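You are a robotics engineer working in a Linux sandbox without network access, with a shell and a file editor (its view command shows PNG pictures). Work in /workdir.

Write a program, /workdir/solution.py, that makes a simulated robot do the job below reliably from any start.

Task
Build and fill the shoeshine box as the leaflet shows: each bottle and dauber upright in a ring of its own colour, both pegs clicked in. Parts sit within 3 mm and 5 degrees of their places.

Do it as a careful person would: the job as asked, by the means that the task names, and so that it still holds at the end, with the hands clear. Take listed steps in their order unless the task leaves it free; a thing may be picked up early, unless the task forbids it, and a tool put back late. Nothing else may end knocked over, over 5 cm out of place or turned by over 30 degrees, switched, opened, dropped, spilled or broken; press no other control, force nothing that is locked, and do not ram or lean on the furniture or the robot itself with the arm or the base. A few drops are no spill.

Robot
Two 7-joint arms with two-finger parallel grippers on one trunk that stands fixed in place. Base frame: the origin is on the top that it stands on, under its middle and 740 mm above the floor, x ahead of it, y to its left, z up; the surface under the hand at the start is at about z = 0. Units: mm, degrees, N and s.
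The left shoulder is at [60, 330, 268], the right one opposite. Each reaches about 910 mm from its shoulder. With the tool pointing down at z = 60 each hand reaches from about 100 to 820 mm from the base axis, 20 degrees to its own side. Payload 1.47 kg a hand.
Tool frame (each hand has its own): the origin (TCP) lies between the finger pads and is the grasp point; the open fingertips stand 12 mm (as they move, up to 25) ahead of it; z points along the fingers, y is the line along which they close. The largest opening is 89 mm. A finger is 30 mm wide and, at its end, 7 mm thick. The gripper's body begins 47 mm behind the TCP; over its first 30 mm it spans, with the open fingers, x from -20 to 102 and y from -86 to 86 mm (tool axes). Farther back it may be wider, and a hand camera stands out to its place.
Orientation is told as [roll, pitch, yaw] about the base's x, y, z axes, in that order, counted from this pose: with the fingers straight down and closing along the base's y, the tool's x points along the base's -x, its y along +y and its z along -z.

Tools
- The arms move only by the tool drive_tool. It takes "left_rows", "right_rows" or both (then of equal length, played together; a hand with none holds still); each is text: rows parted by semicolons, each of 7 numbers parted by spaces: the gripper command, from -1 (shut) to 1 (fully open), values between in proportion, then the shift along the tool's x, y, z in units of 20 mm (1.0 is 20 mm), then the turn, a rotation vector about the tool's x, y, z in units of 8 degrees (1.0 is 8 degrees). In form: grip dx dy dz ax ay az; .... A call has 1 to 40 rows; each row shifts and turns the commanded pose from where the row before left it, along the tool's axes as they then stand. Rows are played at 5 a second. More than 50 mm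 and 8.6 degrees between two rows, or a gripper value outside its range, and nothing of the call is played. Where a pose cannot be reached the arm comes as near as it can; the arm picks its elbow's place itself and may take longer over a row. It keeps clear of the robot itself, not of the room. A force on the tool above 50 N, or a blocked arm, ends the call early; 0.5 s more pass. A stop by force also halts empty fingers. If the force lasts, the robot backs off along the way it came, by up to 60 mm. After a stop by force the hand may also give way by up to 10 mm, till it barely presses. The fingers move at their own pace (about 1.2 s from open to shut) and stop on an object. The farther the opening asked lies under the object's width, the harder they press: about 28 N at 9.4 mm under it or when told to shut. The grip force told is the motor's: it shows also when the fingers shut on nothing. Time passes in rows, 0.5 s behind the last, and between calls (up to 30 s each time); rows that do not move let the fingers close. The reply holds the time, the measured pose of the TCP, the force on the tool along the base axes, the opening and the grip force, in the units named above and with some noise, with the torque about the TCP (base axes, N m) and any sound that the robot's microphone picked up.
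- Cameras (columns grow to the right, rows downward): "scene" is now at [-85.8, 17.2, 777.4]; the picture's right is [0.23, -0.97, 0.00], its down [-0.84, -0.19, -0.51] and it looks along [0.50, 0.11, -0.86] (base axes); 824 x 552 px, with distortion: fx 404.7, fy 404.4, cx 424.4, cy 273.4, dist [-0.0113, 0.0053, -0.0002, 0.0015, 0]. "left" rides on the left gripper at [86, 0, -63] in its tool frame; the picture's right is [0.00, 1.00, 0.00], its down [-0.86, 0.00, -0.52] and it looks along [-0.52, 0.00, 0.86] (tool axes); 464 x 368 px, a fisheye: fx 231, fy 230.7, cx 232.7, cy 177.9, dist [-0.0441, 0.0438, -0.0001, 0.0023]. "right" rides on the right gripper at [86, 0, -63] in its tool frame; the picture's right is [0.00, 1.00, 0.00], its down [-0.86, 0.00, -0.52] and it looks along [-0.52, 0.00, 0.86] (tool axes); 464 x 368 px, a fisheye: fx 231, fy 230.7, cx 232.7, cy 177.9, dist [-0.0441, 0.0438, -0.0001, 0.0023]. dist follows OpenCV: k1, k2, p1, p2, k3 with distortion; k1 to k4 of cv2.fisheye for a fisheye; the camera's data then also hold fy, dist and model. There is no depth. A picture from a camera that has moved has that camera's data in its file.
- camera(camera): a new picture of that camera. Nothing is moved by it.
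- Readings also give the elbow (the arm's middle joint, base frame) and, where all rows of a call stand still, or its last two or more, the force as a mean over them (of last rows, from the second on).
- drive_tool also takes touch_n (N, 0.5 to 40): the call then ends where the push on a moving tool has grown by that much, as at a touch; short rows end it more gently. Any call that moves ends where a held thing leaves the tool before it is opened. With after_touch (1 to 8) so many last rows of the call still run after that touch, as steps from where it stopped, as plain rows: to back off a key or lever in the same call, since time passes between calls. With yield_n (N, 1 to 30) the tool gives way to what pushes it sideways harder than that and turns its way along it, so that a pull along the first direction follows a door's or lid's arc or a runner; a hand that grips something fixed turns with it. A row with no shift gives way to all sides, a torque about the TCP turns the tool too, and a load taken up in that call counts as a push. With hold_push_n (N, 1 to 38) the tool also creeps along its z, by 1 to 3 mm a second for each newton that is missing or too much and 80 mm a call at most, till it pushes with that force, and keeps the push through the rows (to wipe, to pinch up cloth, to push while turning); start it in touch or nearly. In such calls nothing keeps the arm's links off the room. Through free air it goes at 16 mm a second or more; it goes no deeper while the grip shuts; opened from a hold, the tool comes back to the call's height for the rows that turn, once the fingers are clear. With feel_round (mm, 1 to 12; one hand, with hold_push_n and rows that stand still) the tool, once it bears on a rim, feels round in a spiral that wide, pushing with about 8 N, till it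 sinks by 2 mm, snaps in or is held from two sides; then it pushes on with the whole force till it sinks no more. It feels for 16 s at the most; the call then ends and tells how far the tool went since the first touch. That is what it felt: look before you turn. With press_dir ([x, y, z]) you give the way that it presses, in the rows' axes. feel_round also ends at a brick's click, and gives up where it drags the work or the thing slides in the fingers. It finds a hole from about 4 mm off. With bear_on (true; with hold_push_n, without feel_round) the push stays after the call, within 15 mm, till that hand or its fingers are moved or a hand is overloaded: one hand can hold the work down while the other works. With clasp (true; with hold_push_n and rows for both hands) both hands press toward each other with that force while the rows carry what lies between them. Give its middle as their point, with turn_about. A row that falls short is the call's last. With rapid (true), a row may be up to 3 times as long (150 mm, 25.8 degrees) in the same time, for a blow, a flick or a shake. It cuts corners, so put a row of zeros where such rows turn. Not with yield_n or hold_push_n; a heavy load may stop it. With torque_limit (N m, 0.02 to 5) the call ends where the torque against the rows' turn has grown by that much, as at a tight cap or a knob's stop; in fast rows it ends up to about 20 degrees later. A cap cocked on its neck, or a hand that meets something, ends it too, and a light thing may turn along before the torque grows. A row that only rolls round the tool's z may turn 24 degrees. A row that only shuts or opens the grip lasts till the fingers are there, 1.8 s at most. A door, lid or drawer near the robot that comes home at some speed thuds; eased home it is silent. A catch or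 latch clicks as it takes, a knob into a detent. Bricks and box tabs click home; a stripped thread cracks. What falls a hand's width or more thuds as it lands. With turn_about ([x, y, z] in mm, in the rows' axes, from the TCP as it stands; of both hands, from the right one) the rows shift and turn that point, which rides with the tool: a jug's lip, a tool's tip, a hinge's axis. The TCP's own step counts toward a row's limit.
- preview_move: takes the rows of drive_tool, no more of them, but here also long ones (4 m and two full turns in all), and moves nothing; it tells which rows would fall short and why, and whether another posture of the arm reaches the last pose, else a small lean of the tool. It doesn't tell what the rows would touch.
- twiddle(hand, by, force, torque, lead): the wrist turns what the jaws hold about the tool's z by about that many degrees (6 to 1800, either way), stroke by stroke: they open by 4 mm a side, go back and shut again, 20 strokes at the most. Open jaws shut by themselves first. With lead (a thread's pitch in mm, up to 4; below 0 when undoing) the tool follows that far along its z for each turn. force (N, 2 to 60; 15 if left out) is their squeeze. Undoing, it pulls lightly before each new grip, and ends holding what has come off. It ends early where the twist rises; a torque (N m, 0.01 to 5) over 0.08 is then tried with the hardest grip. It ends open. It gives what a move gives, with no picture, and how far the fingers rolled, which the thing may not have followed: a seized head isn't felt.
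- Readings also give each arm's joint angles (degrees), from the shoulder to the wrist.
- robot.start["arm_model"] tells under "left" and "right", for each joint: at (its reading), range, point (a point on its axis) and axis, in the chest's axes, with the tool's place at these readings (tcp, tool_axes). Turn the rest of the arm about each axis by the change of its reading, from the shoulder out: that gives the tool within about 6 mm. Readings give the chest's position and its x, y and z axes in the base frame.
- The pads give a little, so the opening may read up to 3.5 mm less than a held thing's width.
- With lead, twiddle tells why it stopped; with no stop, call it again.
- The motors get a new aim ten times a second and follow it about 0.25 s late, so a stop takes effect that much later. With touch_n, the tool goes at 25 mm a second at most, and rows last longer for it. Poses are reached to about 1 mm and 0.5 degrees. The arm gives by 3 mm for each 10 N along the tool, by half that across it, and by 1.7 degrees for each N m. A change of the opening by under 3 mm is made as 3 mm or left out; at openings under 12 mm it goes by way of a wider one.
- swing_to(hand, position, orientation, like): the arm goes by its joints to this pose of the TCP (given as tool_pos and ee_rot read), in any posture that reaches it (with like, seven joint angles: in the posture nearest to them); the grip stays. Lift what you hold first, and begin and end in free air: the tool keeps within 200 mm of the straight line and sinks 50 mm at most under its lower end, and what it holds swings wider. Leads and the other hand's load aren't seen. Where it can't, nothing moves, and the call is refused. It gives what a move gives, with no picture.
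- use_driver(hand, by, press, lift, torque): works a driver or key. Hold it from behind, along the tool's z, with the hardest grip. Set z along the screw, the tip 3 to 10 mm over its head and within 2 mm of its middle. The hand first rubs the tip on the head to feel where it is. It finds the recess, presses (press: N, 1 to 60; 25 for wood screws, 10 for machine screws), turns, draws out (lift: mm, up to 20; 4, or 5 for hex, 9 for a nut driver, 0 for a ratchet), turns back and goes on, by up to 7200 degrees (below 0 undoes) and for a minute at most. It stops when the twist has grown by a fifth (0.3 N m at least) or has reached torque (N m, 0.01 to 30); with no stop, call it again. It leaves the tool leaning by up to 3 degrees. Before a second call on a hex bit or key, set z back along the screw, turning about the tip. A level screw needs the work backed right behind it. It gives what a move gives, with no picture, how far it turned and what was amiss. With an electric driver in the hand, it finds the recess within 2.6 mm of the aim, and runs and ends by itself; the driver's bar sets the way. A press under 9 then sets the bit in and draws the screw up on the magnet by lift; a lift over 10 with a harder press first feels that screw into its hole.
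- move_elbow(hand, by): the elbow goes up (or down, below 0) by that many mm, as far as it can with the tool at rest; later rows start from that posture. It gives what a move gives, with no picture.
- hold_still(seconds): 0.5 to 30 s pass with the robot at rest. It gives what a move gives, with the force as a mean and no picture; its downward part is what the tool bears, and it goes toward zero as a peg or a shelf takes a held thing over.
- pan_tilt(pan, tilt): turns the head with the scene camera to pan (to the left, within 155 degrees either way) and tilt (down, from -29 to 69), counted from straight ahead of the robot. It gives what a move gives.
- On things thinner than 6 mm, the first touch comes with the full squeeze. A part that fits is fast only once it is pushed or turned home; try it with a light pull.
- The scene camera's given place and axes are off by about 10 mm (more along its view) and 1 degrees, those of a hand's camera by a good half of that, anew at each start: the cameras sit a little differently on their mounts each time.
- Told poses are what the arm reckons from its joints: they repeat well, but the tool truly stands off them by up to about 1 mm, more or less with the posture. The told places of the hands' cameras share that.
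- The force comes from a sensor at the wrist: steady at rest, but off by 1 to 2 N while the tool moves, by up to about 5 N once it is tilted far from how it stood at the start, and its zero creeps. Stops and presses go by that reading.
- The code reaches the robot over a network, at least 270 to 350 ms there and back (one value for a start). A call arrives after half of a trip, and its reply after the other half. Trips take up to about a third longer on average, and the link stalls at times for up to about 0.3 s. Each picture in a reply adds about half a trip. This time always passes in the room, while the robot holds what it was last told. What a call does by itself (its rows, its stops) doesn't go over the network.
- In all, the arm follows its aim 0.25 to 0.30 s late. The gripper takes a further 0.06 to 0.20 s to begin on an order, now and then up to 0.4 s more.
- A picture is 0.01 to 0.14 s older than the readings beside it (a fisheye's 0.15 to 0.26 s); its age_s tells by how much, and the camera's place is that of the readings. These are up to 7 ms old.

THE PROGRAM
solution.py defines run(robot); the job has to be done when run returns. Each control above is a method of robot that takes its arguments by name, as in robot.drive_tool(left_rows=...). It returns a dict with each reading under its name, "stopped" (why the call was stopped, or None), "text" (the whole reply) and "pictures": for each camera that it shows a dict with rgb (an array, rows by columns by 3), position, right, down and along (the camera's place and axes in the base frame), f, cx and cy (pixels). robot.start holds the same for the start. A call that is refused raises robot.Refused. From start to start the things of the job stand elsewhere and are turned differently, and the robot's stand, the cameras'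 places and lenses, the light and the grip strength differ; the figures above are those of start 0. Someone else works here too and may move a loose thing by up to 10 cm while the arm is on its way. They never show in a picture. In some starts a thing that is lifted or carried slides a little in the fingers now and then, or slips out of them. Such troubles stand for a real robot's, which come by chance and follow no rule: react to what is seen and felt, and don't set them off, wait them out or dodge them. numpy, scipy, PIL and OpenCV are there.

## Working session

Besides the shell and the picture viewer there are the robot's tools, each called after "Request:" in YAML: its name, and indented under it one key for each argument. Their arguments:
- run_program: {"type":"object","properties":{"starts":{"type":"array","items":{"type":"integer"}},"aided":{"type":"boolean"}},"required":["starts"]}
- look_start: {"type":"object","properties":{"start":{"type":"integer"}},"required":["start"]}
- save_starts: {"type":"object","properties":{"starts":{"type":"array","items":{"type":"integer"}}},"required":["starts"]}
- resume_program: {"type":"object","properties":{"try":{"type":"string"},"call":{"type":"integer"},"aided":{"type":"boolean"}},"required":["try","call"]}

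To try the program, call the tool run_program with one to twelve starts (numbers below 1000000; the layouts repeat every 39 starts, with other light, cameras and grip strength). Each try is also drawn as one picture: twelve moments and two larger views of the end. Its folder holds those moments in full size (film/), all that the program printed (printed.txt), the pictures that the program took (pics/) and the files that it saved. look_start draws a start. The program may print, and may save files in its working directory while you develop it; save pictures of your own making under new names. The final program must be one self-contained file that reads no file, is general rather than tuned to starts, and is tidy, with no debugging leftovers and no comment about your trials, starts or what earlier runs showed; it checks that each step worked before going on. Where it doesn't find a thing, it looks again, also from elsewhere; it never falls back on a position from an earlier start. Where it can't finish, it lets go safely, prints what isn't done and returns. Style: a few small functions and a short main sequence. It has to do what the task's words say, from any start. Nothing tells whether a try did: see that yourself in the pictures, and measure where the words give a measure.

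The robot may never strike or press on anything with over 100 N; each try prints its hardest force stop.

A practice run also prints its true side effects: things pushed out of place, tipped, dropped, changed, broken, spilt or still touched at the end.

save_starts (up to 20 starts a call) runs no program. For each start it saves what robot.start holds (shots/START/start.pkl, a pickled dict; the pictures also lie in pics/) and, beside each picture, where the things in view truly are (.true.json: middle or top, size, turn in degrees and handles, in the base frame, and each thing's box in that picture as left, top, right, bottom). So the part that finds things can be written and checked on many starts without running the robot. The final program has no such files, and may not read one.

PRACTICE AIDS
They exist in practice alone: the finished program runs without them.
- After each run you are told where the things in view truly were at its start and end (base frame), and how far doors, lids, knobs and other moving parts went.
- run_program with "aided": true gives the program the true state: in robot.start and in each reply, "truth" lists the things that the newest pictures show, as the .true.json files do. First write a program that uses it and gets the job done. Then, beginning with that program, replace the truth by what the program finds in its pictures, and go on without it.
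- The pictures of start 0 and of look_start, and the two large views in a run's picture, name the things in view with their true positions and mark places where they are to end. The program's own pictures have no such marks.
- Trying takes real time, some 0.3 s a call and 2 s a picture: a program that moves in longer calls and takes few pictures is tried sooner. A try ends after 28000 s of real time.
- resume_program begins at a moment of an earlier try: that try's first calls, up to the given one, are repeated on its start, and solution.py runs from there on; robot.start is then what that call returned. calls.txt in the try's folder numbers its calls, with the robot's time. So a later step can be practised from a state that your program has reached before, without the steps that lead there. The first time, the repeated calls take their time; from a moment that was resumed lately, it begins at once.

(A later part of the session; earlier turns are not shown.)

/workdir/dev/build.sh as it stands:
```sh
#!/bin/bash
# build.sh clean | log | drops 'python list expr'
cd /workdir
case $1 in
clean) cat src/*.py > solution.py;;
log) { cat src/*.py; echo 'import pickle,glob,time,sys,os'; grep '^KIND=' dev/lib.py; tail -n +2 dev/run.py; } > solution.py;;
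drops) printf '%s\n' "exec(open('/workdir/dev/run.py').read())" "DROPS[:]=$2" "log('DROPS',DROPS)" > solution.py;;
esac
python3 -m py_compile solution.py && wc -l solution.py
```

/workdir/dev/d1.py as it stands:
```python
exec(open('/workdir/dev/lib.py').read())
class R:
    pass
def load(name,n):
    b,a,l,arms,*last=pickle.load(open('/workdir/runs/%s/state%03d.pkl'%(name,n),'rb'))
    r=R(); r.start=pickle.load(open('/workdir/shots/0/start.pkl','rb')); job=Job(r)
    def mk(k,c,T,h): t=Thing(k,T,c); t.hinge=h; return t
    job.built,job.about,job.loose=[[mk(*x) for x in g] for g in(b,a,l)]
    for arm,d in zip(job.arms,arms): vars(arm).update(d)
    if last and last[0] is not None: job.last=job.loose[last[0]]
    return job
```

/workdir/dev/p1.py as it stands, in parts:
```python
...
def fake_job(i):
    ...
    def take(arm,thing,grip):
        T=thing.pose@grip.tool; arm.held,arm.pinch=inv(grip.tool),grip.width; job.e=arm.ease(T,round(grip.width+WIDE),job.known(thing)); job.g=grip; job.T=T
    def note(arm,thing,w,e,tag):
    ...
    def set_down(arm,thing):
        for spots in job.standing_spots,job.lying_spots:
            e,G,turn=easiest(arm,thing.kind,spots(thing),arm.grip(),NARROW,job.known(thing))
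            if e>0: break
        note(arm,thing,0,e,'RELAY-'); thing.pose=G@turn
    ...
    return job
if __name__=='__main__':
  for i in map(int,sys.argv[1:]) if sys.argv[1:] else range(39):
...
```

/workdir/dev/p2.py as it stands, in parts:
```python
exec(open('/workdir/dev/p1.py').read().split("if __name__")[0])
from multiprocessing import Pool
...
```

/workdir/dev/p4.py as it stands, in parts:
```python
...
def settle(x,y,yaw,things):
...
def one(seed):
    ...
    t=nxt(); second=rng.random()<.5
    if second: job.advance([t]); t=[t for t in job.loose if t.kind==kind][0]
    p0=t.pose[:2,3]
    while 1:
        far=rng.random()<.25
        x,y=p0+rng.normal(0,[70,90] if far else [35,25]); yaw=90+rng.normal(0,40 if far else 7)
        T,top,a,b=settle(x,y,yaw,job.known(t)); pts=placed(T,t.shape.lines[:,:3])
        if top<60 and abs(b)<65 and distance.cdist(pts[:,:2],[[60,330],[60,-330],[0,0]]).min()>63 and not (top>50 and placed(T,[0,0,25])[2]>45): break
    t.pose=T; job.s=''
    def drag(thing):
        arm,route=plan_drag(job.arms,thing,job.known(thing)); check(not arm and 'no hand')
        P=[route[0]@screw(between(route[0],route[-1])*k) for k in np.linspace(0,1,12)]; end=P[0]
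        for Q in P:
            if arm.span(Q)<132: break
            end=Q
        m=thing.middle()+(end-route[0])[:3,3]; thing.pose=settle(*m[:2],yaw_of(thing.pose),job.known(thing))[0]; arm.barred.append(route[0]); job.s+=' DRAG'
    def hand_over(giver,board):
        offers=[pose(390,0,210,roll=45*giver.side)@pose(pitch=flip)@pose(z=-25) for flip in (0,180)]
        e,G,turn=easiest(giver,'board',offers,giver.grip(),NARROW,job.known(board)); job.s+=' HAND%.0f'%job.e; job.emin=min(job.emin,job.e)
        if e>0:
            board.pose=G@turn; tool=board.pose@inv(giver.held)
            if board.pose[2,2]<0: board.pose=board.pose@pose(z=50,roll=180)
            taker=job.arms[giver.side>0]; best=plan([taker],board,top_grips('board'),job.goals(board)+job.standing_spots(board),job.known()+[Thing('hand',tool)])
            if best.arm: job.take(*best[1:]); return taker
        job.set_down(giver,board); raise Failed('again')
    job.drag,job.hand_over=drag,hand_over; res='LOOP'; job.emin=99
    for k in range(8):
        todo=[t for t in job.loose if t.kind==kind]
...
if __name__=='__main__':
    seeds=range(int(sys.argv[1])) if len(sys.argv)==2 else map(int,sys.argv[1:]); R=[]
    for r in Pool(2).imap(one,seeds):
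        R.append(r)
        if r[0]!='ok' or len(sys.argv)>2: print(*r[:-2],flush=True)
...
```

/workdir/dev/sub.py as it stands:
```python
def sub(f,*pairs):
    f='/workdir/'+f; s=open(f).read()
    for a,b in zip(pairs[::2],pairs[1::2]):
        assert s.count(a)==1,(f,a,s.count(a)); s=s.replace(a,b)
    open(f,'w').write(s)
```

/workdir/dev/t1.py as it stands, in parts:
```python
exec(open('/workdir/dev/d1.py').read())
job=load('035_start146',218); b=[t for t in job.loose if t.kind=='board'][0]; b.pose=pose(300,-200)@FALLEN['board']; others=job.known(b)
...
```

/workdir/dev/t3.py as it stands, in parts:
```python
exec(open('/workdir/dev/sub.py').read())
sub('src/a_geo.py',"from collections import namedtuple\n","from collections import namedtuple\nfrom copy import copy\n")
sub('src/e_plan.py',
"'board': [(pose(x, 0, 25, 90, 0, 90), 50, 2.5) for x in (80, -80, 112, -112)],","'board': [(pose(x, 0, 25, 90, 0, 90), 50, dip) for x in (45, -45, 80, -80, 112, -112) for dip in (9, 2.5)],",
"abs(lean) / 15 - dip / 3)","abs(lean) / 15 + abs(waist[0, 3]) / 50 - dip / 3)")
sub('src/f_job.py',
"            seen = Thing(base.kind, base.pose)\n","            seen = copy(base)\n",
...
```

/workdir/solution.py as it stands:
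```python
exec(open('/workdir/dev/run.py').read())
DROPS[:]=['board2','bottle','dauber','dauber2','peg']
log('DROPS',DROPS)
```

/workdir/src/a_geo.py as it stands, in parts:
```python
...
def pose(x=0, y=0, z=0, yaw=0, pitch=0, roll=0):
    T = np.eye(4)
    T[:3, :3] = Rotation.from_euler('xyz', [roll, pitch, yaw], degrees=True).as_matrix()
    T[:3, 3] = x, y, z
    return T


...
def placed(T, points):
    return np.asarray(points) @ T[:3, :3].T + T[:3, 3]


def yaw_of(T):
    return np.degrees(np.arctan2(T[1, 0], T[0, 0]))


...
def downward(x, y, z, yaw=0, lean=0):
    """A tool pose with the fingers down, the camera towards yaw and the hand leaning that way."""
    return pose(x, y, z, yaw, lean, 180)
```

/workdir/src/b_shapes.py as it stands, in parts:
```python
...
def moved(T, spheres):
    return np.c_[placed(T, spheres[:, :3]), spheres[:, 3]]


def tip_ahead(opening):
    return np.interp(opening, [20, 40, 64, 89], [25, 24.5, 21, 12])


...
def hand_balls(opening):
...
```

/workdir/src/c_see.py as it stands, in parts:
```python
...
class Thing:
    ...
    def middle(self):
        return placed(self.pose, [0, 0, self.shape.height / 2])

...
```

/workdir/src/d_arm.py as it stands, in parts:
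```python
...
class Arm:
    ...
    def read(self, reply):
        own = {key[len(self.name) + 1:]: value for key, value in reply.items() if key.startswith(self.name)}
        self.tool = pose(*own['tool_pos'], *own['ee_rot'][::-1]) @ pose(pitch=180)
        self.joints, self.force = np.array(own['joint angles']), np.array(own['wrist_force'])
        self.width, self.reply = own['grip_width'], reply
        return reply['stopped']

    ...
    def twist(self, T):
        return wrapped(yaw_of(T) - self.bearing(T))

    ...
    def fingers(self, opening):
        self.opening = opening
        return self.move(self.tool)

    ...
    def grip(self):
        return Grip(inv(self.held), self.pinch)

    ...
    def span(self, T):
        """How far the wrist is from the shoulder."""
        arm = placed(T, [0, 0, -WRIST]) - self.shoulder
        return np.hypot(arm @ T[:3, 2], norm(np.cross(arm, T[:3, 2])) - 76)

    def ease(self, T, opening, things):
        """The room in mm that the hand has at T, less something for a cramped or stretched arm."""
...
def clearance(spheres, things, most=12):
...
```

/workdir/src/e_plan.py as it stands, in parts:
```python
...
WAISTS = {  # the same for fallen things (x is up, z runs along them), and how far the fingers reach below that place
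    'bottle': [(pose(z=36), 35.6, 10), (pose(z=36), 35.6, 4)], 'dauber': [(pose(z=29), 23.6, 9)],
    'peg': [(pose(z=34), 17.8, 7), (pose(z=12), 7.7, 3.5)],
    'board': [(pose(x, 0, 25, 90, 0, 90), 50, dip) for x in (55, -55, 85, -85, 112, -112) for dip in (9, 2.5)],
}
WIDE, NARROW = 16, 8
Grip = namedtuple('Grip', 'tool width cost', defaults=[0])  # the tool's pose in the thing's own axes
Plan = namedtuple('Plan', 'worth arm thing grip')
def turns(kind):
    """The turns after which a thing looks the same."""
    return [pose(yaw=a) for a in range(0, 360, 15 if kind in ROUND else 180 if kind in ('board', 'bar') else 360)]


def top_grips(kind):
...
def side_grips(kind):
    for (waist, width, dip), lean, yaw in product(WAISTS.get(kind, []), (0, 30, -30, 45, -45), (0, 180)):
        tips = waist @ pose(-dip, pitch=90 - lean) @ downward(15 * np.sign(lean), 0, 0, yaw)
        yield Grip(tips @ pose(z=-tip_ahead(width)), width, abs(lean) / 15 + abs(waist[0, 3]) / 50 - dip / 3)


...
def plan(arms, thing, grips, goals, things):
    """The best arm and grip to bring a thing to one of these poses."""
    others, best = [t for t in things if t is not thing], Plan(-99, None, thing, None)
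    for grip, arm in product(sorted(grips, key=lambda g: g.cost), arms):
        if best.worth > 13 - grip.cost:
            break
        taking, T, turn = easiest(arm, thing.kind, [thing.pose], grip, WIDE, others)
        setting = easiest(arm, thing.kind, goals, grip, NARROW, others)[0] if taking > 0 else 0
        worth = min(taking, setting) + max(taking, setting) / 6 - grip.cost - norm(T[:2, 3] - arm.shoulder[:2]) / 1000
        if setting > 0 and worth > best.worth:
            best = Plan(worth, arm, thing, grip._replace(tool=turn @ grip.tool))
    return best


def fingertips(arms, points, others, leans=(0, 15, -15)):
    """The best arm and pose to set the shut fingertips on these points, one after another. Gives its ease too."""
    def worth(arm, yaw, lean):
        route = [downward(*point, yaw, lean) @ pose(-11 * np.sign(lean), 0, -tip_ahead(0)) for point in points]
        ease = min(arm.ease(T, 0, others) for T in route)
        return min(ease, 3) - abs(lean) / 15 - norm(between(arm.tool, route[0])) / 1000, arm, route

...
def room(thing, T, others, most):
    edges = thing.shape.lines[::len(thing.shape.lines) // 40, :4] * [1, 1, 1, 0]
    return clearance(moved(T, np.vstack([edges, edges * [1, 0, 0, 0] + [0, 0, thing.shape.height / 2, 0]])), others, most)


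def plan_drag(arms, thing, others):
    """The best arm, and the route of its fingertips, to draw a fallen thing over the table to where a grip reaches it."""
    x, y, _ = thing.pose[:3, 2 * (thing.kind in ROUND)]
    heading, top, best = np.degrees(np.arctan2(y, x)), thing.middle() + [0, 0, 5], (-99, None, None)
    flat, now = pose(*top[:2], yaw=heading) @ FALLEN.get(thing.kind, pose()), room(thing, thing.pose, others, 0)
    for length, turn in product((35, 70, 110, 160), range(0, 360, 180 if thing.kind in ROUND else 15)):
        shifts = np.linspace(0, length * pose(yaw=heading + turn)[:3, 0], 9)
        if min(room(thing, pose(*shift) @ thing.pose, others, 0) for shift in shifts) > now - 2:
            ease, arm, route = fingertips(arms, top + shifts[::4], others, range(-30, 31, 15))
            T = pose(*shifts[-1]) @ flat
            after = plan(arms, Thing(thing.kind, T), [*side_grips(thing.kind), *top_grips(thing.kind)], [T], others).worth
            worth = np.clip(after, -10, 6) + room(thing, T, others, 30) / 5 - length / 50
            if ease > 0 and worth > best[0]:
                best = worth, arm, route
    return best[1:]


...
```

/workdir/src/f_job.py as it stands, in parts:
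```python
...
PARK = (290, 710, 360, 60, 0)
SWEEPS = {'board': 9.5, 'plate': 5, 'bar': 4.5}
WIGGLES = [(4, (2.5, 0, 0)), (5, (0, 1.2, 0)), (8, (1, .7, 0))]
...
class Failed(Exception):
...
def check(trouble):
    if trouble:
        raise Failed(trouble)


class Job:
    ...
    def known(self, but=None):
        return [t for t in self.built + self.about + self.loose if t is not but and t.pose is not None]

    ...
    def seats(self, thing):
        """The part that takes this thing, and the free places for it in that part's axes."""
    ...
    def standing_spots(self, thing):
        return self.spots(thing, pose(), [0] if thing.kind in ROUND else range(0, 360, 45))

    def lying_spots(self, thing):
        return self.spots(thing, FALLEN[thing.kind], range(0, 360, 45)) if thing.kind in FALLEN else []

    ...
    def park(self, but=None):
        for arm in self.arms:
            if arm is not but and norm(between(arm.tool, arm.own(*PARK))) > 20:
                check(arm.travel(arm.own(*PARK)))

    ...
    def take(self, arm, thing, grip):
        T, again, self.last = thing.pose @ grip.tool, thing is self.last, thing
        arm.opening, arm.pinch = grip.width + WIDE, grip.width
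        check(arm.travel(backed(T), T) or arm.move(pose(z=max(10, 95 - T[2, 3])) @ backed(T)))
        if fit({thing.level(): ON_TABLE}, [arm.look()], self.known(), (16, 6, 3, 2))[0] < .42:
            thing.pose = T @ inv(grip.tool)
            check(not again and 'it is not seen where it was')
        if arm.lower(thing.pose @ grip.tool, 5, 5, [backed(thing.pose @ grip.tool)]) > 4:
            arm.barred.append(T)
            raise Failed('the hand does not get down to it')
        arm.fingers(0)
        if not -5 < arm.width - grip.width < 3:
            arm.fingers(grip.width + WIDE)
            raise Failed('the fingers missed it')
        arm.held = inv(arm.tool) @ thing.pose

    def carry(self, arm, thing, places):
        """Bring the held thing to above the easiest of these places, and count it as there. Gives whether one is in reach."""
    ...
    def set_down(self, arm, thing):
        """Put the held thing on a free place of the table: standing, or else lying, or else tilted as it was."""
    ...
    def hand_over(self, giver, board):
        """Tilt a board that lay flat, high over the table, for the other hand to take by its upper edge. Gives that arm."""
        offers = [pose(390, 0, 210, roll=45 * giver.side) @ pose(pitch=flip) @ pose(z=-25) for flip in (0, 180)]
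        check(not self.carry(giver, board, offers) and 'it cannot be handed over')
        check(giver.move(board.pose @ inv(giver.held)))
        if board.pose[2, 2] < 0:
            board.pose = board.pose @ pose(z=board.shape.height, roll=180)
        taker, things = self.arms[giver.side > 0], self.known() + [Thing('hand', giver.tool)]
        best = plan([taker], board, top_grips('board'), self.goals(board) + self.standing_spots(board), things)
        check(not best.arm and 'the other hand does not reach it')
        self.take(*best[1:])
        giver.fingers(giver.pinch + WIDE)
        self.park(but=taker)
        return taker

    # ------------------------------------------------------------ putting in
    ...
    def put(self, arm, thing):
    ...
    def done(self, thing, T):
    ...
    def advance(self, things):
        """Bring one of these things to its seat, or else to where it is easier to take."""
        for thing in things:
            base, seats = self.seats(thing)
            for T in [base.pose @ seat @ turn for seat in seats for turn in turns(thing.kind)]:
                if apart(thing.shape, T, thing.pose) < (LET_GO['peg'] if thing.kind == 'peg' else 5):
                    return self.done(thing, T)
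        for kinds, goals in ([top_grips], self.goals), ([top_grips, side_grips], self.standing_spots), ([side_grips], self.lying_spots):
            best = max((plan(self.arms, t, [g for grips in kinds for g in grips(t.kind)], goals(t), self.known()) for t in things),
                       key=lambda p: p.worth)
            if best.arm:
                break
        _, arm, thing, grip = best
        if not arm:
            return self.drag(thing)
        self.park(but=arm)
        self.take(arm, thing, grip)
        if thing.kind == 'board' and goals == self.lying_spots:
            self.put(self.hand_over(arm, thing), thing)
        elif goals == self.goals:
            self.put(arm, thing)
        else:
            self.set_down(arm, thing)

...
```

```bash
cd /workdir; rm -rf dev/src_v7; cp -r src dev/src_v7; python3 - <<'E'
exec(open('dev/sub.py').read())
sub('src/e_plan.py',
"Grip = namedtuple('Grip', 'tool width cost', defaults=[0])  # the tool's pose in the thing's own axes",
"Grip = namedtuple('Grip', 'tool width cost spare', defaults=[0, WIDE])  # the tool's pose is in the thing's own axes",
"""    for (waist, width, dip), lean, yaw in product(WAISTS.get(kind, []), (0, 30, -30, 45, -45), (0, 180)):
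        tips = waist @ pose(-dip, pitch=90 - lean) @ downward(15 * np.sign(lean), 0, 0, yaw)
        yield Grip(tips @ pose(z=-tip_ahead(width)), width, abs(lean) / 15 + abs(waist[0, 3]) / 50 - dip / 3)
""",
"""    leans, rolls = (0, 30, -30, 45, -45), (0, 25, -25) if kind == 'board' else [0]
    for (waist, width, dip), lean, roll, yaw, spare in product(WAISTS.get(kind, []), leans, rolls, (0, 180), (WIDE, NARROW)):
        tips = waist @ pose(yaw=roll) @ pose(-dip - .42 * abs(roll), pitch=90 - lean) @ downward(15 * np.sign(lean), 0, 0, yaw)
        cost = abs(lean) / 15 + abs(roll) / 8 + abs(waist[0, 3]) / 50 - dip / 3 + (WIDE - spare) / 4
        yield Grip(tips @ pose(z=-tip_ahead(width)), width, cost, spare)
""",
"[thing.pose], grip, WIDE, others)", "[thing.pose], grip, grip.spare, others)",
"        ease = min(arm.ease(T, 0, others) for T in route)\n        return min(ease, 3) -",
"        ease = min(3, arm.span(route[-1]) - 135, *[arm.ease(T, 0, others) for T in route])\n        return ease -",
"""    heading, top, best = np.degrees(np.arctan2(y, x)), thing.middle() + [0, 0, 5], (-99, None, None)
    flat, now = pose(*top[:2], yaw=heading) @ FALLEN.get(thing.kind, pose()), room(thing, thing.pose, others, 0)
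    for length, turn in product((35, 70, 110, 160), range(0, 360, 180 if thing.kind in ROUND else 15)):
""",
"""    heading, best = np.degrees(np.arctan2(y, x)), (-99, None, None)
    flat, now = pose(*thing.middle()[:2], yaw=heading) @ FALLEN.get(thing.kind, pose()), room(thing, thing.pose, others, 0)
    grips = [grip for grip in (*side_grips(thing.kind), *top_grips(thing.kind)) if grip.cost < 2]
    ways = [(turn, 0) for turn in range(0, 360, 180 if thing.kind in ROUND else 15)] + [(0, 80), (180, -80)] * (thing.kind == 'board')
    for length, (turn, ahead) in product((35, 70, 110, 160), ways):
        top = placed(thing.pose, [ahead, 0, thing.shape.height / 2]) + [0, 0, 5]
""",
"[*side_grips(thing.kind), *top_grips(thing.kind)], [T], others).worth", "grips, [T], others).worth")
sub('src/f_job.py', "arm.opening, arm.pinch = grip.width + WIDE, grip.width", "arm.opening, arm.pinch = grip.width + grip.spare, grip.width",
"            arm.fingers(grip.width + WIDE)\n", "            arm.fingers(grip.width + grip.spare)\n")
sub('dev/p1.py','round(grip.width+WIDE)','round(grip.width+grip.spare)')
E
cat > /tmp/q.py <<'E'
exec(open('/workdir/dev/d1.py').read())
for n,k in ('041_start266',152),('041_start270',153),('041_start274',153),('041_start270',228),('041_start270',302):
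    job=load(n,k); t=[t for t in job.loose if t.kind=='board'][0]; t0=time.time()
    for a in job.arms: a.barred=[]
    p=plan(job.arms,t,list(side_grips('board')),job.lying_spots(t),job.known())
    if p.arm: T=t.pose@p.grip.tool; print(n,p.worth,T[:3,3],T[:3,2],p.grip.spare,p.arm.ease(T,50+p.grip.spare,job.known(t)),time.time()-t0); continue
    arm,route=plan_drag(job.arms,t,job.known(t)); print(n,time.time()-t0,arm and arm.name,arm and [(T[:3,3].round(),round(yaw_of(T)),round(np.degrees(np.arcsin(-T[2,0]))),round(arm.twist(T)),round(arm.span(T))) for T in route])
E
python3 /tmp/q.py
cat > /tmp/q2.py <<'E'
exec(open('/workdir/dev/p1.py').read().split("if __name__")[0])
for i in range(39):
    job=fake_job(i); s=''
    def press(thing,home):
        global s
        w,arm,(T,)=fingertips(job.arms,[placed(home,[0,0,thing.shape.height])],job.known(thing))
        if arm.span(T)<150 or abs(T[2,0])>.1 or w<1: s+=' %s w%.1f span%.0f lean%.0f'%(thing,w,arm.span(T),np.degrees(np.arcsin(-T[2,0])))
    job.press=press
    for k in('board','plate','bottle','dauber','bar','peg'):
        for t in [t for t in job.loose if t.kind==k]: base,S=job.seats(t); job.done(t,base.pose@S[0])
    if s: print(i,s)
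E
python3 /tmp/q2.py
```

```text
041_start266 1.8007365521573857 [ 350.2  -428.92   32.43] [-0.27  0.   -0.96] 8 3.017103584790277 1.5907824039459229
041_start270 2.6235504150390625 right [(array([ 265., -262.,   37.]), -60, 30, -78, 198), (array([ 248., -263.,   37.]), -60, 30, -80, 181), (array([ 230., -263.,   37.]), -60, 30, -82, 164)]
041_start274 7.009639263153076 right [(array([ 210., -329.,   48.]), -150, -30, -150, 200), (array([ 198., -341.,   48.]), -150, -30, -145, 186), (array([ 186., -354.,   48.]), -150, -30, -139, 171)]
041_start270 3.0907034873962402 right [(array([ 259., -260.,   37.]), -60, 30, -79, 191), (array([ 241., -261.,   37.]), -60, 30, -81, 174), (array([ 224., -261.,   37.]), -60, 30, -83, 157)]
041_start270 3.031822681427002 right [(array([ 229., -261.,   38.]), -60, 30, -82, 162), (array([ 246., -261.,   38.]), -60, 30, -80, 179), (array([ 264., -261.,   38.]), -60, 30, -79, 196)]
6  board w2.7 span138 lean-0
34  peg w1.7 span211 lean15
```

```bash
cd /workdir; cat > /tmp/q.py <<'E'
exec(open('/workdir/dev/d1.py').read())
job=load('041_start274',153); t=[t for t in job.loose if t.kind=='board'][0]; arm=job.arms[1]; arm.barred=[]
print(t.pose, placed(t.pose,t.shape.lines[:,:3])[:,2].min())
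print([(str(o),o.pose[:3,3].round(),round(yaw_of(o.pose))) for o in job.known(t) if norm(o.middle()-t.middle())<300])
R=[]
for g in side_grips('board'):
    for turn in turns('board'):
        T=t.pose@turn@g.tool
        if T[2,2]<-.8 and abs(T[0,2])<.2 and abs(g.tool[0,3])>80 and g.spare==8:
            sp=moved(T,hand_balls(50+g.spare))
            print(T[:3,3].round(),T[:3,2],'low%.1f span%.0f tw%.0f cl%.1f ease%.1f cost%.1f'%((sp[:,2]-sp[:,3]).min(),arm.span(T),arm.twist(T),clearance(sp,job.known(t)),arm.ease(T,50+g.spare,job.known(t)),g.cost))
E
python3 /tmp/q.py | head -50
```

```text
[[   0.     -0.47    0.88  185.68]
 [   1.      0.      0.   -330.57]
 [  -0.      0.88    0.47    3.68]
 [   0.      0.      0.      1.  ]] 0.0
[('frame', array([242., -91.,   0.]), 176), ('board', array([ 237., -158.,   12.]), 176), ('block', array([ 460., -460.,    0.]), 0), ('rack', array([ 240., -340.,    6.]), 90), ('rack', array([ 290., -340.,    6.]), 90), ('bar', array([ 352., -375.,   -0.]), 85), ('peg', array([ 447., -188.,   -0.]), 0), ('peg', array([  68., -215.,   -0.]), 0)]
[ 207. -246.   19.] [ 0.06 -0.   -1.  ] low-4.8 span82 tw-120 cl-7.0 ease-99.0 cost3.8
[ 207. -246.   19.] [ 0.06 -0.   -1.  ] low-4.8 span82 tw60 cl-7.0 ease-99.0 cost3.8
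[ 207. -247.   23.] [ 0.05 -0.5  -0.86] low-3.5 span177 tw-121 cl-2.9 ease-99.0 cost5.8
[ 207. -247.   23.] [ 0.05 -0.5  -0.86] low-3.5 span177 tw59 cl-2.9 ease-99.0 cost5.8
[ 207. -244.   23.] [ 0.05  0.5  -0.87] low-3.5 span68 tw-118 cl-0.8 ease-99.0 cost5.8
[ 207. -244.   23.] [ 0.05  0.5  -0.87] low-3.5 span68 tw62 cl-0.8 ease-99.0 cost5.8
[ 207. -246.   25.] [ 0.06 -0.   -1.  ] low1.7 span82 tw-120 cl-0.5 ease-99.0 cost6.0
[ 207. -246.   25.] [ 0.06 -0.   -1.  ] low1.7 span82 tw60 cl-0.5 ease-99.0 cost6.0
[ 207. -247.   30.] [ 0.05 -0.5  -0.86] low3.0 span177 tw-121 cl-0.3 ease-0.3 cost8.0
[ 207. -247.   30.] [ 0.05 -0.5  -0.86] low3.0 span177 tw59 cl-0.3 ease-0.3 cost8.0
[ 207. -244.   30.] [ 0.05  0.5  -0.87] low3.0 span66 tw-118 cl-0.0 ease-99.0 cost8.0
[ 207. -244.   30.] [ 0.05  0.5  -0.87] low3.0 span66 tw62 cl-0.0 ease-99.0 cost8.0
[ 207. -416.   19.] [ 0.06 -0.   -1.  ] low-4.6 span83 tw-60 cl-6.8 ease-99.0 cost3.8
[ 207. -416.   19.] [ 0.06 -0.   -1.  ] low-4.6 span83 tw120 cl-6.8 ease-99.0 cost3.8
[ 207. -417.   24.] [ 0.05 -0.5  -0.86] low-3.3 span68 tw-61 cl-5.5 ease-99.0 cost5.8
[ 207. -417.   24.] [ 0.05 -0.5  -0.86] low-3.3 span68 tw119 cl-5.5 ease-99.0 cost5.8
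[ 207. -414.   24.] [ 0.05  0.5  -0.87] low-3.3 span178 tw-58 cl-5.5 ease-99.0 cost5.8
[ 207. -414.   24.] [ 0.05  0.5  -0.87] low-3.3 span178 tw122 cl-5.5 ease-99.0 cost5.8
[ 207. -416.   26.] [ 0.06 -0.   -1.  ] low1.9 span82 tw-60 cl-0.3 ease-99.0 cost6.0
[ 207. -416.   26.] [ 0.06 -0.   -1.  ] low1.9 span82 tw120 cl-0.3 ease-99.0 cost6.0
[ 207. -417.   30.] [ 0.05 -0.5  -0.86] low3.2 span66 tw-61 cl0.0 ease-99.0 cost8.0
[ 207. -417.   30.] [ 0.05 -0.5  -0.86] low3.2 span66 tw119 cl0.0 ease-99.0 cost8.0
[ 207. -414.   30.] [ 0.05  0.5  -0.87] low3.2 span178 tw-58 cl0.0 ease0.0 cost8.0
[ 207. -414.   30.] [ 0.05  0.5  -0.87] low3.2 span178 tw122 cl0.0 ease0.0 cost8.0
[ 207. -219.   19.] [ 0.06 -0.   -1.  ] low-4.8 span98 tw-127 cl12.0 ease-99.0 cost4.4
[ 207. -219.   19.] [ 0.06 -0.   -1.  ] low-4.8 span98 tw53 cl12.0 ease-99.0 cost4.4
[ 207. -220.   23.] [ 0.05 -0.5  -0.86] low-3.5 span201 tw-129 cl4.7 ease-99.0 cost6.4
[ 207. -220.   23.] [ 0.05 -0.5  -0.86] low-3.5 span201 tw51 cl-2.7 ease-99.0 cost6.4
[ 207. -217.   23.] [ 0.05  0.5  -0.87] low-3.5 span66 tw-126 cl8.7 ease-99.0 cost6.4
[ 207. -217.   23.] [ 0.05  0.5  -0.87] low-3.5 span66 tw54 cl11.2 ease-99.0 cost6.4
[ 207. -219.   25.] [ 0.06 -0.   -1.  ] low1.7 span98 tw-127 cl12.0 ease-99.0 cost6.5
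[ 207. -219.   25.] [ 0.06 -0.   -1.  ] low1.7 span98 tw53 cl12.0 ease-99.0 cost6.5
[ 207. -220.   30.] [ 0.05 -0.5  -0.86] low3.0 span201 tw-129 cl6.8 ease6.8 cost8.5
[ 207. -220.   30.] [ 0.05 -0.5  -0.86] low3.0 span201 tw51 cl-1.9 ease-1.9 cost8.5
[ 207. -217.   30.] [ 0.05  0.5  -0.87] low3.0 span64 tw-126 cl12.0 ease-99.0 cost8.5
[ 207. -217.   30.] [ 0.05  0.5  -0.87] low3.0 span64 tw54 cl12.0 ease-99.0 cost8.5
[ 207. -443.   19.] [ 0.06 -0.   -1.  ] low-4.5 span99 tw-53 cl-2.3 ease-99.0 cost4.4
[ 207. -443.   19.] [ 0.06 -0.   -1.  ] low-4.5 span99 tw127 cl-2.3 ease-99.0 cost4.4
[ 207. -444.   24.] [ 0.05 -0.5  -0.86] low-3.2 span66 tw-54 cl0.8 ease-99.0 cost6.4
[ 207. -444.   24.] [ 0.05 -0.5  -0.86] low-3.2 span66 tw126 cl0.8 ease-99.0 cost6.4
[ 207. -441.   24.] [ 0.05  0.5  -0.87] low-3.2 span201 tw-51 cl0.0 ease-99.0 cost6.4
[ 207. -441.   24.] [ 0.05  0.5  -0.87] low-3.2 span201 tw129 cl0.0 ease-99.0 cost6.4
[ 207. -443.   26.] [ 0.06 -0.   -1.  ] low1.9 span98 tw-53 cl-0.3 ease-99.0 cost6.5
[ 207. -443.   26.] [ 0.06 -0.   -1.  ] low1.9 span98 tw127 cl-0.3 ease-99.0 cost6.5
[ 207. -444.   30.] [ 0.05 -0.5  -0.86] low3.3 span64 tw-54 cl1.7 ease-99.0 cost8.5
```

```bash
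cd /workdir; python3 - <<'E'
exec(open('dev/sub.py').read())
sub('src/f_job.py',
"SWEEPS = {'board'", "OFFERS = {side: [pose(390, 0, 210, roll=45 * side) @ pose(pitch=flip) @ pose(z=-25) for flip in (0, 180)] for side in (1, -1)}\nSWEEPS = {'board'",
"""        offers = [pose(390, 0, 210, roll=45 * giver.side) @ pose(pitch=flip) @ pose(z=-25) for flip in (0, 180)]
        check(not self.carry(giver, board, offers) and""", """        check(not self.carry(giver, board, OFFERS[giver.side]) and""",
"""        for kinds, goals in ([top_grips], self.goals), ([top_grips, side_grips], self.standing_spots), ([side_grips], self.lying_spots):
""", """        aside = (lambda board: OFFERS[1] + OFFERS[-1]) if thing.kind == 'board' else self.lying_spots
        for kinds, goals in ([top_grips], self.goals), ([top_grips, side_grips], self.standing_spots), ([side_grips], aside):
""",
"if thing.kind == 'board' and goals == self.lying_spots:", "if thing.kind == 'board' and goals == aside:")
E
cat >> dev/p4.py <<'E'
E
python3 - <<'E'
exec(open('/workdir/dev/sub.py').read())
sub('dev/p4.py',"    t.pose=T; job.s=''\n","""    t.pose=T; job.s=''
    if seed>=1000:
        exec(open('/workdir/dev/d1.py').read().split('\\n',1)[1],globals()); n,k=[('041_start266',152),('041_start270',153),('041_start274',153),('033_start66',0)][seed-1000]; J=load(n,k); job.built,job.about,job.loose=J.built,J.about,J.loose
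""","    seeds=range(int(sys.argv[1])) if len(sys.argv)==2 else map(int,sys.argv[1:]); R=[]\n    for r in Pool(2).imap(one,seeds):\n        R.append(r)","    seeds=range(int(sys.argv[1])) if len(sys.argv)==2 else map(int,sys.argv[1:]); R=[]\n    for r in Pool(2).imap(one,seeds):\n        R.append(r)")
E
time OMP_NUM_THREADS=1 python3 dev/p4.py 1000 1001 1002 24 30 37 29 7 21 5 2>&1 | cut -c1-170
```

```text
ok 1000 1st [ 349. -391.] d [59. 49.] yaw91 top0 tilt-0,-0  HAND3 boaL:12,-99
ok 1001 1st [ 296. -351.] d [  6. -61.] yaw78 top24 tilt1,0  DRAG DRAG DRAG boaR:5,6/l-12/o90
ok 1002 2nd [ 336. -338.] d [46.  2.] yaw82 top24 tilt-6,-17  HAND7
ok 24 2nd [ 199. -345.] d [-41.  -5.] yaw88 top0 tilt-0,-10  HAND12 boaL:12,-0/o30
ok 30 2nd [ 206. -445.] d [-34.  -5.] yaw88 top20 tilt-0,-27  HAND12
ok 37 1st [ 194. -124.] d [-46.  16.] yaw97 top20 tilt-0,-24  HAND12 boaR:12,-5/o30
ok 29 2nd [ 184. -294.] d [-6. -4.] yaw90 top20 tilt-0,-0  HAND7 RELAY-boaR:7,-99/l-30/o111 HAND12
ok 7 1st [ 230. -312.] d [-10. -22.] yaw87 top20 tilt-0,-0  RELAY-boaR:2,12/l30/o32 HAND8
ok 21 1st [ 212. -367.] d [-28. -27.] yaw88 top56 tilt-0,47  HAND5 RELAY-boaR:5,-99/l-20/o111 RELAY-boaR:11,12/l30/o62 HAND12
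ok 5 1st [ 281. -429.] d [-9. 11.] yaw98 top56 tilt-1,35  HAND12 boaL:12,-3/l11/o60
10 ok 10 marginal 0 drag [9 0 0 1] relay [7 2 1] time 6.553220987319946
real	0m36.869s
user	1m3.895s
sys	0m1.589s
```

```bash
cd /workdir; python3 - <<'E'
exec(open('dev/sub.py').read())
sub('src/f_job.py',
"""        \"\"\"Tilt a board that lay flat, high over the table, for the other hand to take by its upper edge. Gives that arm.\"\"\"
""", """        \"\"\"Tilt a board that lay flat, high over the table, for the other hand to take by its upper edge and go on with.\"\"\"
""",
"""        best = plan([taker], board, top_grips('board'), self.goals(board) + self.standing_spots(board), things)
        check(not best.arm and 'the other hand does not reach it')
        self.take(*best[1:])
        giver.fingers(giver.pinch + WIDE)
        self.park(but=taker)
        return taker
""", """        for goals, go_on in (self.goals, self.put), (self.standing_spots, self.set_down):
            best = plan([taker], board, top_grips('board'), goals(board), things)
            if best.arm:
                self.take(*best[1:])
                giver.fingers(giver.pinch + WIDE)
                self.park(but=taker)
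                return go_on(taker, board)
        raise Failed('the other hand does not reach it')
""",
"            self.put(self.hand_over(arm, thing), thing)\n", "            self.hand_over(arm, thing)\n")
sub('dev/p4.py', """            taker=job.arms[giver.side>0]; best=plan([taker],board,top_grips('board'),job.goals(board)+job.standing_spots(board),job.known()+[Thing('hand',tool)])
            if best.arm: job.take(*best[1:]); return taker
""", """            taker=job.arms[giver.side>0]
            for goals,go in (job.goals,job.put),(job.standing_spots,job.set_down):
                best=plan([taker],board,top_grips('board'),goals(board),job.known()+[Thing('hand',tool)])
                if best.arm: job.take(*best[1:]); return go(taker,board)
""", "        job.set_down(giver,board); raise Failed('again')", "        board.pose=was; job.set_down(giver,board); board.pose=settle(*board.middle()[:2],yaw_of(board.pose),job.known(board))[0]; raise Failed('again')",
"    def hand_over(giver,board):\n", "    def hand_over(giver,board):\n        was=board.pose\n")
sub('dev/p1.py', "for spots in job.standing_spots,job.lying_spots:", "for spots in job.standing_spots,job.lying_spots,job.any_spots:")
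E
time OMP_NUM_THREADS=1 python3 dev/p4.py 1000 1001 1002 $(seq 0 39) 2>&1 | cut -c1-170
```

```text
ok 1000 1st [ 349. -391.] d [59. 49.] yaw91 top0 tilt-0,-0  HAND3 RELAY-boaL:12,12
ok 1001 1st [ 296. -351.] d [  6. -61.] yaw78 top24 tilt1,0  DRAG DRAG DRAG boaR:5,6/l-12/o90
ok 1002 2nd [ 336. -338.] d [46.  2.] yaw82 top24 tilt-6,-17  HAND7 RELAY-boaL:12,12
ok 0 1st [ 312. -237.] d [22.  3.] yaw86 top24 tilt-0,-9  boaR:11,12/l-30 HAND9
ok 1 1st [ 302. -373.] d [ 12. -33.] yaw96 top24 tilt-0,-3  boaR:11,12/l-30 HAND5
ok 2 2nd [ 226. -401.] d [-14. -61.] yaw103 top20 tilt-5,-22  HAND12
ok 3 2nd [ 269. -491.] d [ 29. -51.] yaw72 top20 tilt-0,-0  HAND12
ok 4 1st [ 218. -236.] d [-22.   4.] yaw79 top20 tilt4,-20  boaR:6,12 HAND12
ok 5 1st [ 281. -429.] d [-9. 11.] yaw98 top56 tilt-1,35  HAND12 RELAY-boaL:12,12/l11/o60
ok 6 1st [ 201. -443.] d [-89.  -3.] yaw97 top56 tilt-0,-46  boaR:5,12/l15/o60 boaR:6,10
ok 7 1st [ 230. -312.] d [-10. -22.] yaw87 top20 tilt-0,-0  RELAY-boaR:2,12/l30/o32 HAND8
ok 8 2nd [ 192. -349.] d [-48.  -9.] yaw74 top20 tilt4,-12  HAND12
ok 9 1st [ 305. -384.] d [15.  6.] yaw87 top20 tilt-2,35  boaR:11,12/l-30 HAND11
ok 10 1st [ 349. -163.] d [59. 77.] yaw109 top38 tilt-9,-17  boaR:11,12/l-30 HAND11
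ok 11 2nd [ 233. -303.] d [ 43. -13.] yaw88 top20 tilt-0,-0  HAND9
ok 12 2nd [ 216. -322.] d [26. 18.] yaw101 top20 tilt-0,-0  HAND8
ok 13 1st [ 324. -338.] d [34.  2.] yaw99 top38 tilt-3,-18  boaR:11,12/l-30 HAND10
ok 14 1st [ 191. -177.] d [ 1. 13.] yaw97 top20 tilt0,-0  HAND10 boaR:12,11/l21/o28
ok 15 1st [ 190. -563.] d [-50. -23.] yaw93 top0 tilt-0,-0  HAND12 RELAY-boaL:12,12
ok 16 1st [ 326. -264.] d [36. 26.] yaw103 top38 tilt-4,-11  boaR:11,12/l-30 HAND12 RELAY-boaR:12,12/o30
ok 17 1st [ 202. -653.] d [ -38. -113.] yaw14 top56 tilt15,-0  boaR:6,12 HAND12 boaL:11,1/o60
ok 18 2nd [ 314. -168.] d [ 24. -28.] yaw104 top24 tilt-1,-3  HAND5
ok 19 2nd [ 305. -555.] d [ 15. -15.] yaw95 top24 tilt-0,-3  HAND4
ok 20 2nd [ 289. -432.] d [49.  8.] yaw93 top20 tilt-0,-0  HAND11 boaL:12,12/l-21
ok 21 1st [ 212. -367.] d [-28. -27.] yaw88 top56 tilt-0,47  HAND5 RELAY-boaR:5,-99/l-20/o111 RELAY-boaR:11,12/l30/o62 HAND12 RELAY-boaR:12,12/o90
ok 22 2nd [ 199. -596.] d [-91. -56.] yaw148 top20 tilt-7,-4  HAND12 RELAY-boaL:12,12
ok 23 1st [ 288. -298.] d [ -2. -58.] yaw93 top20 tilt-0,-0  HAND12
ok 24 2nd [ 199. -345.] d [-41.  -5.] yaw88 top0 tilt-0,-10  HAND12 boaL:12,12/l-21
ok 25 2nd [ 203. -645.] d [ -37. -205.] yaw91 top0 tilt-0,-0  HAND12
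ok 26 2nd [ 321. -149.] d [ 81. 141.] yaw143 top24 tilt-7,9  HAND12
ok 27 1st [ 233. -312.] d [-7. 28.] yaw87 top20 tilt-0,-0  boaR:11,12/l-30 HAND7
ok 28 1st [ 232. -403.] d [ -8. -13.] yaw92 top42 tilt1,27  HAND12 RELAY-boaL:12,12/l11/o30
ok 29 2nd [ 184. -294.] d [-6. -4.] yaw90 top20 tilt-0,-0  HAND7 RELAY-boaR:7,-99/l-30/o111 HAND12
ok 30 2nd [ 206. -445.] d [-34.  -5.] yaw88 top20 tilt-0,-27  HAND12
ok 31 1st [ 282. -377.] d [ 42. -87.] yaw121 top38 tilt-0,-21  RELAY-boaR:8,12/l-15/o60 HAND9
ok 32 2nd [ 289. -524.] d [-1. 16.] yaw85 top20 tilt-0,-0  HAND12 RELAY-boaL:12,12/o60
ok 33 2nd [ 261. -339.] d [21.  1.] yaw79 top20 tilt-0,-0  HAND10
ok 34 2nd [ 380. -428.] d [90. 12.] yaw95 top24 tilt2,22  HAND10 boaL:12,11/l21/o28
ok 35 2nd [ 280. -222.] d [40. 18.] yaw100 top20 tilt-0,-0  HAND12
ok 36 2nd [ 181. -396.] d [-9. -6.] yaw98 top20 tilt0,-0  HAND7
ok 37 1st [ 194. -124.] d [-46.  16.] yaw97 top20 tilt-0,-24  HAND12
ok 38 2nd [ 293. -428.] d [53. 12.] yaw101 top20 tilt0,-0  HAND10 RELAY-boaL:12,12/o30
ok 39 1st [ 296. -262.] d [  6. -22.] yaw82 top24 tilt1,-4  boaR:11,12/l-30 HAND4
43 ok 43 marginal 0 drag [42  0  0  1] relay [30 12  0  1] time 4.202523525371108
real	1m31.347s
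user	2m55.648s
sys	0m3.638s
```

```bash
cd /workdir; dev/build.sh drops "['board','board2']; ONLY[:]=['board']"; cat solution.py
```

```text
3 solution.py
exec(open('/workdir/dev/run.py').read())
DROPS[:]=['board','board2']; ONLY[:]=['board']
log('DROPS',DROPS)
```

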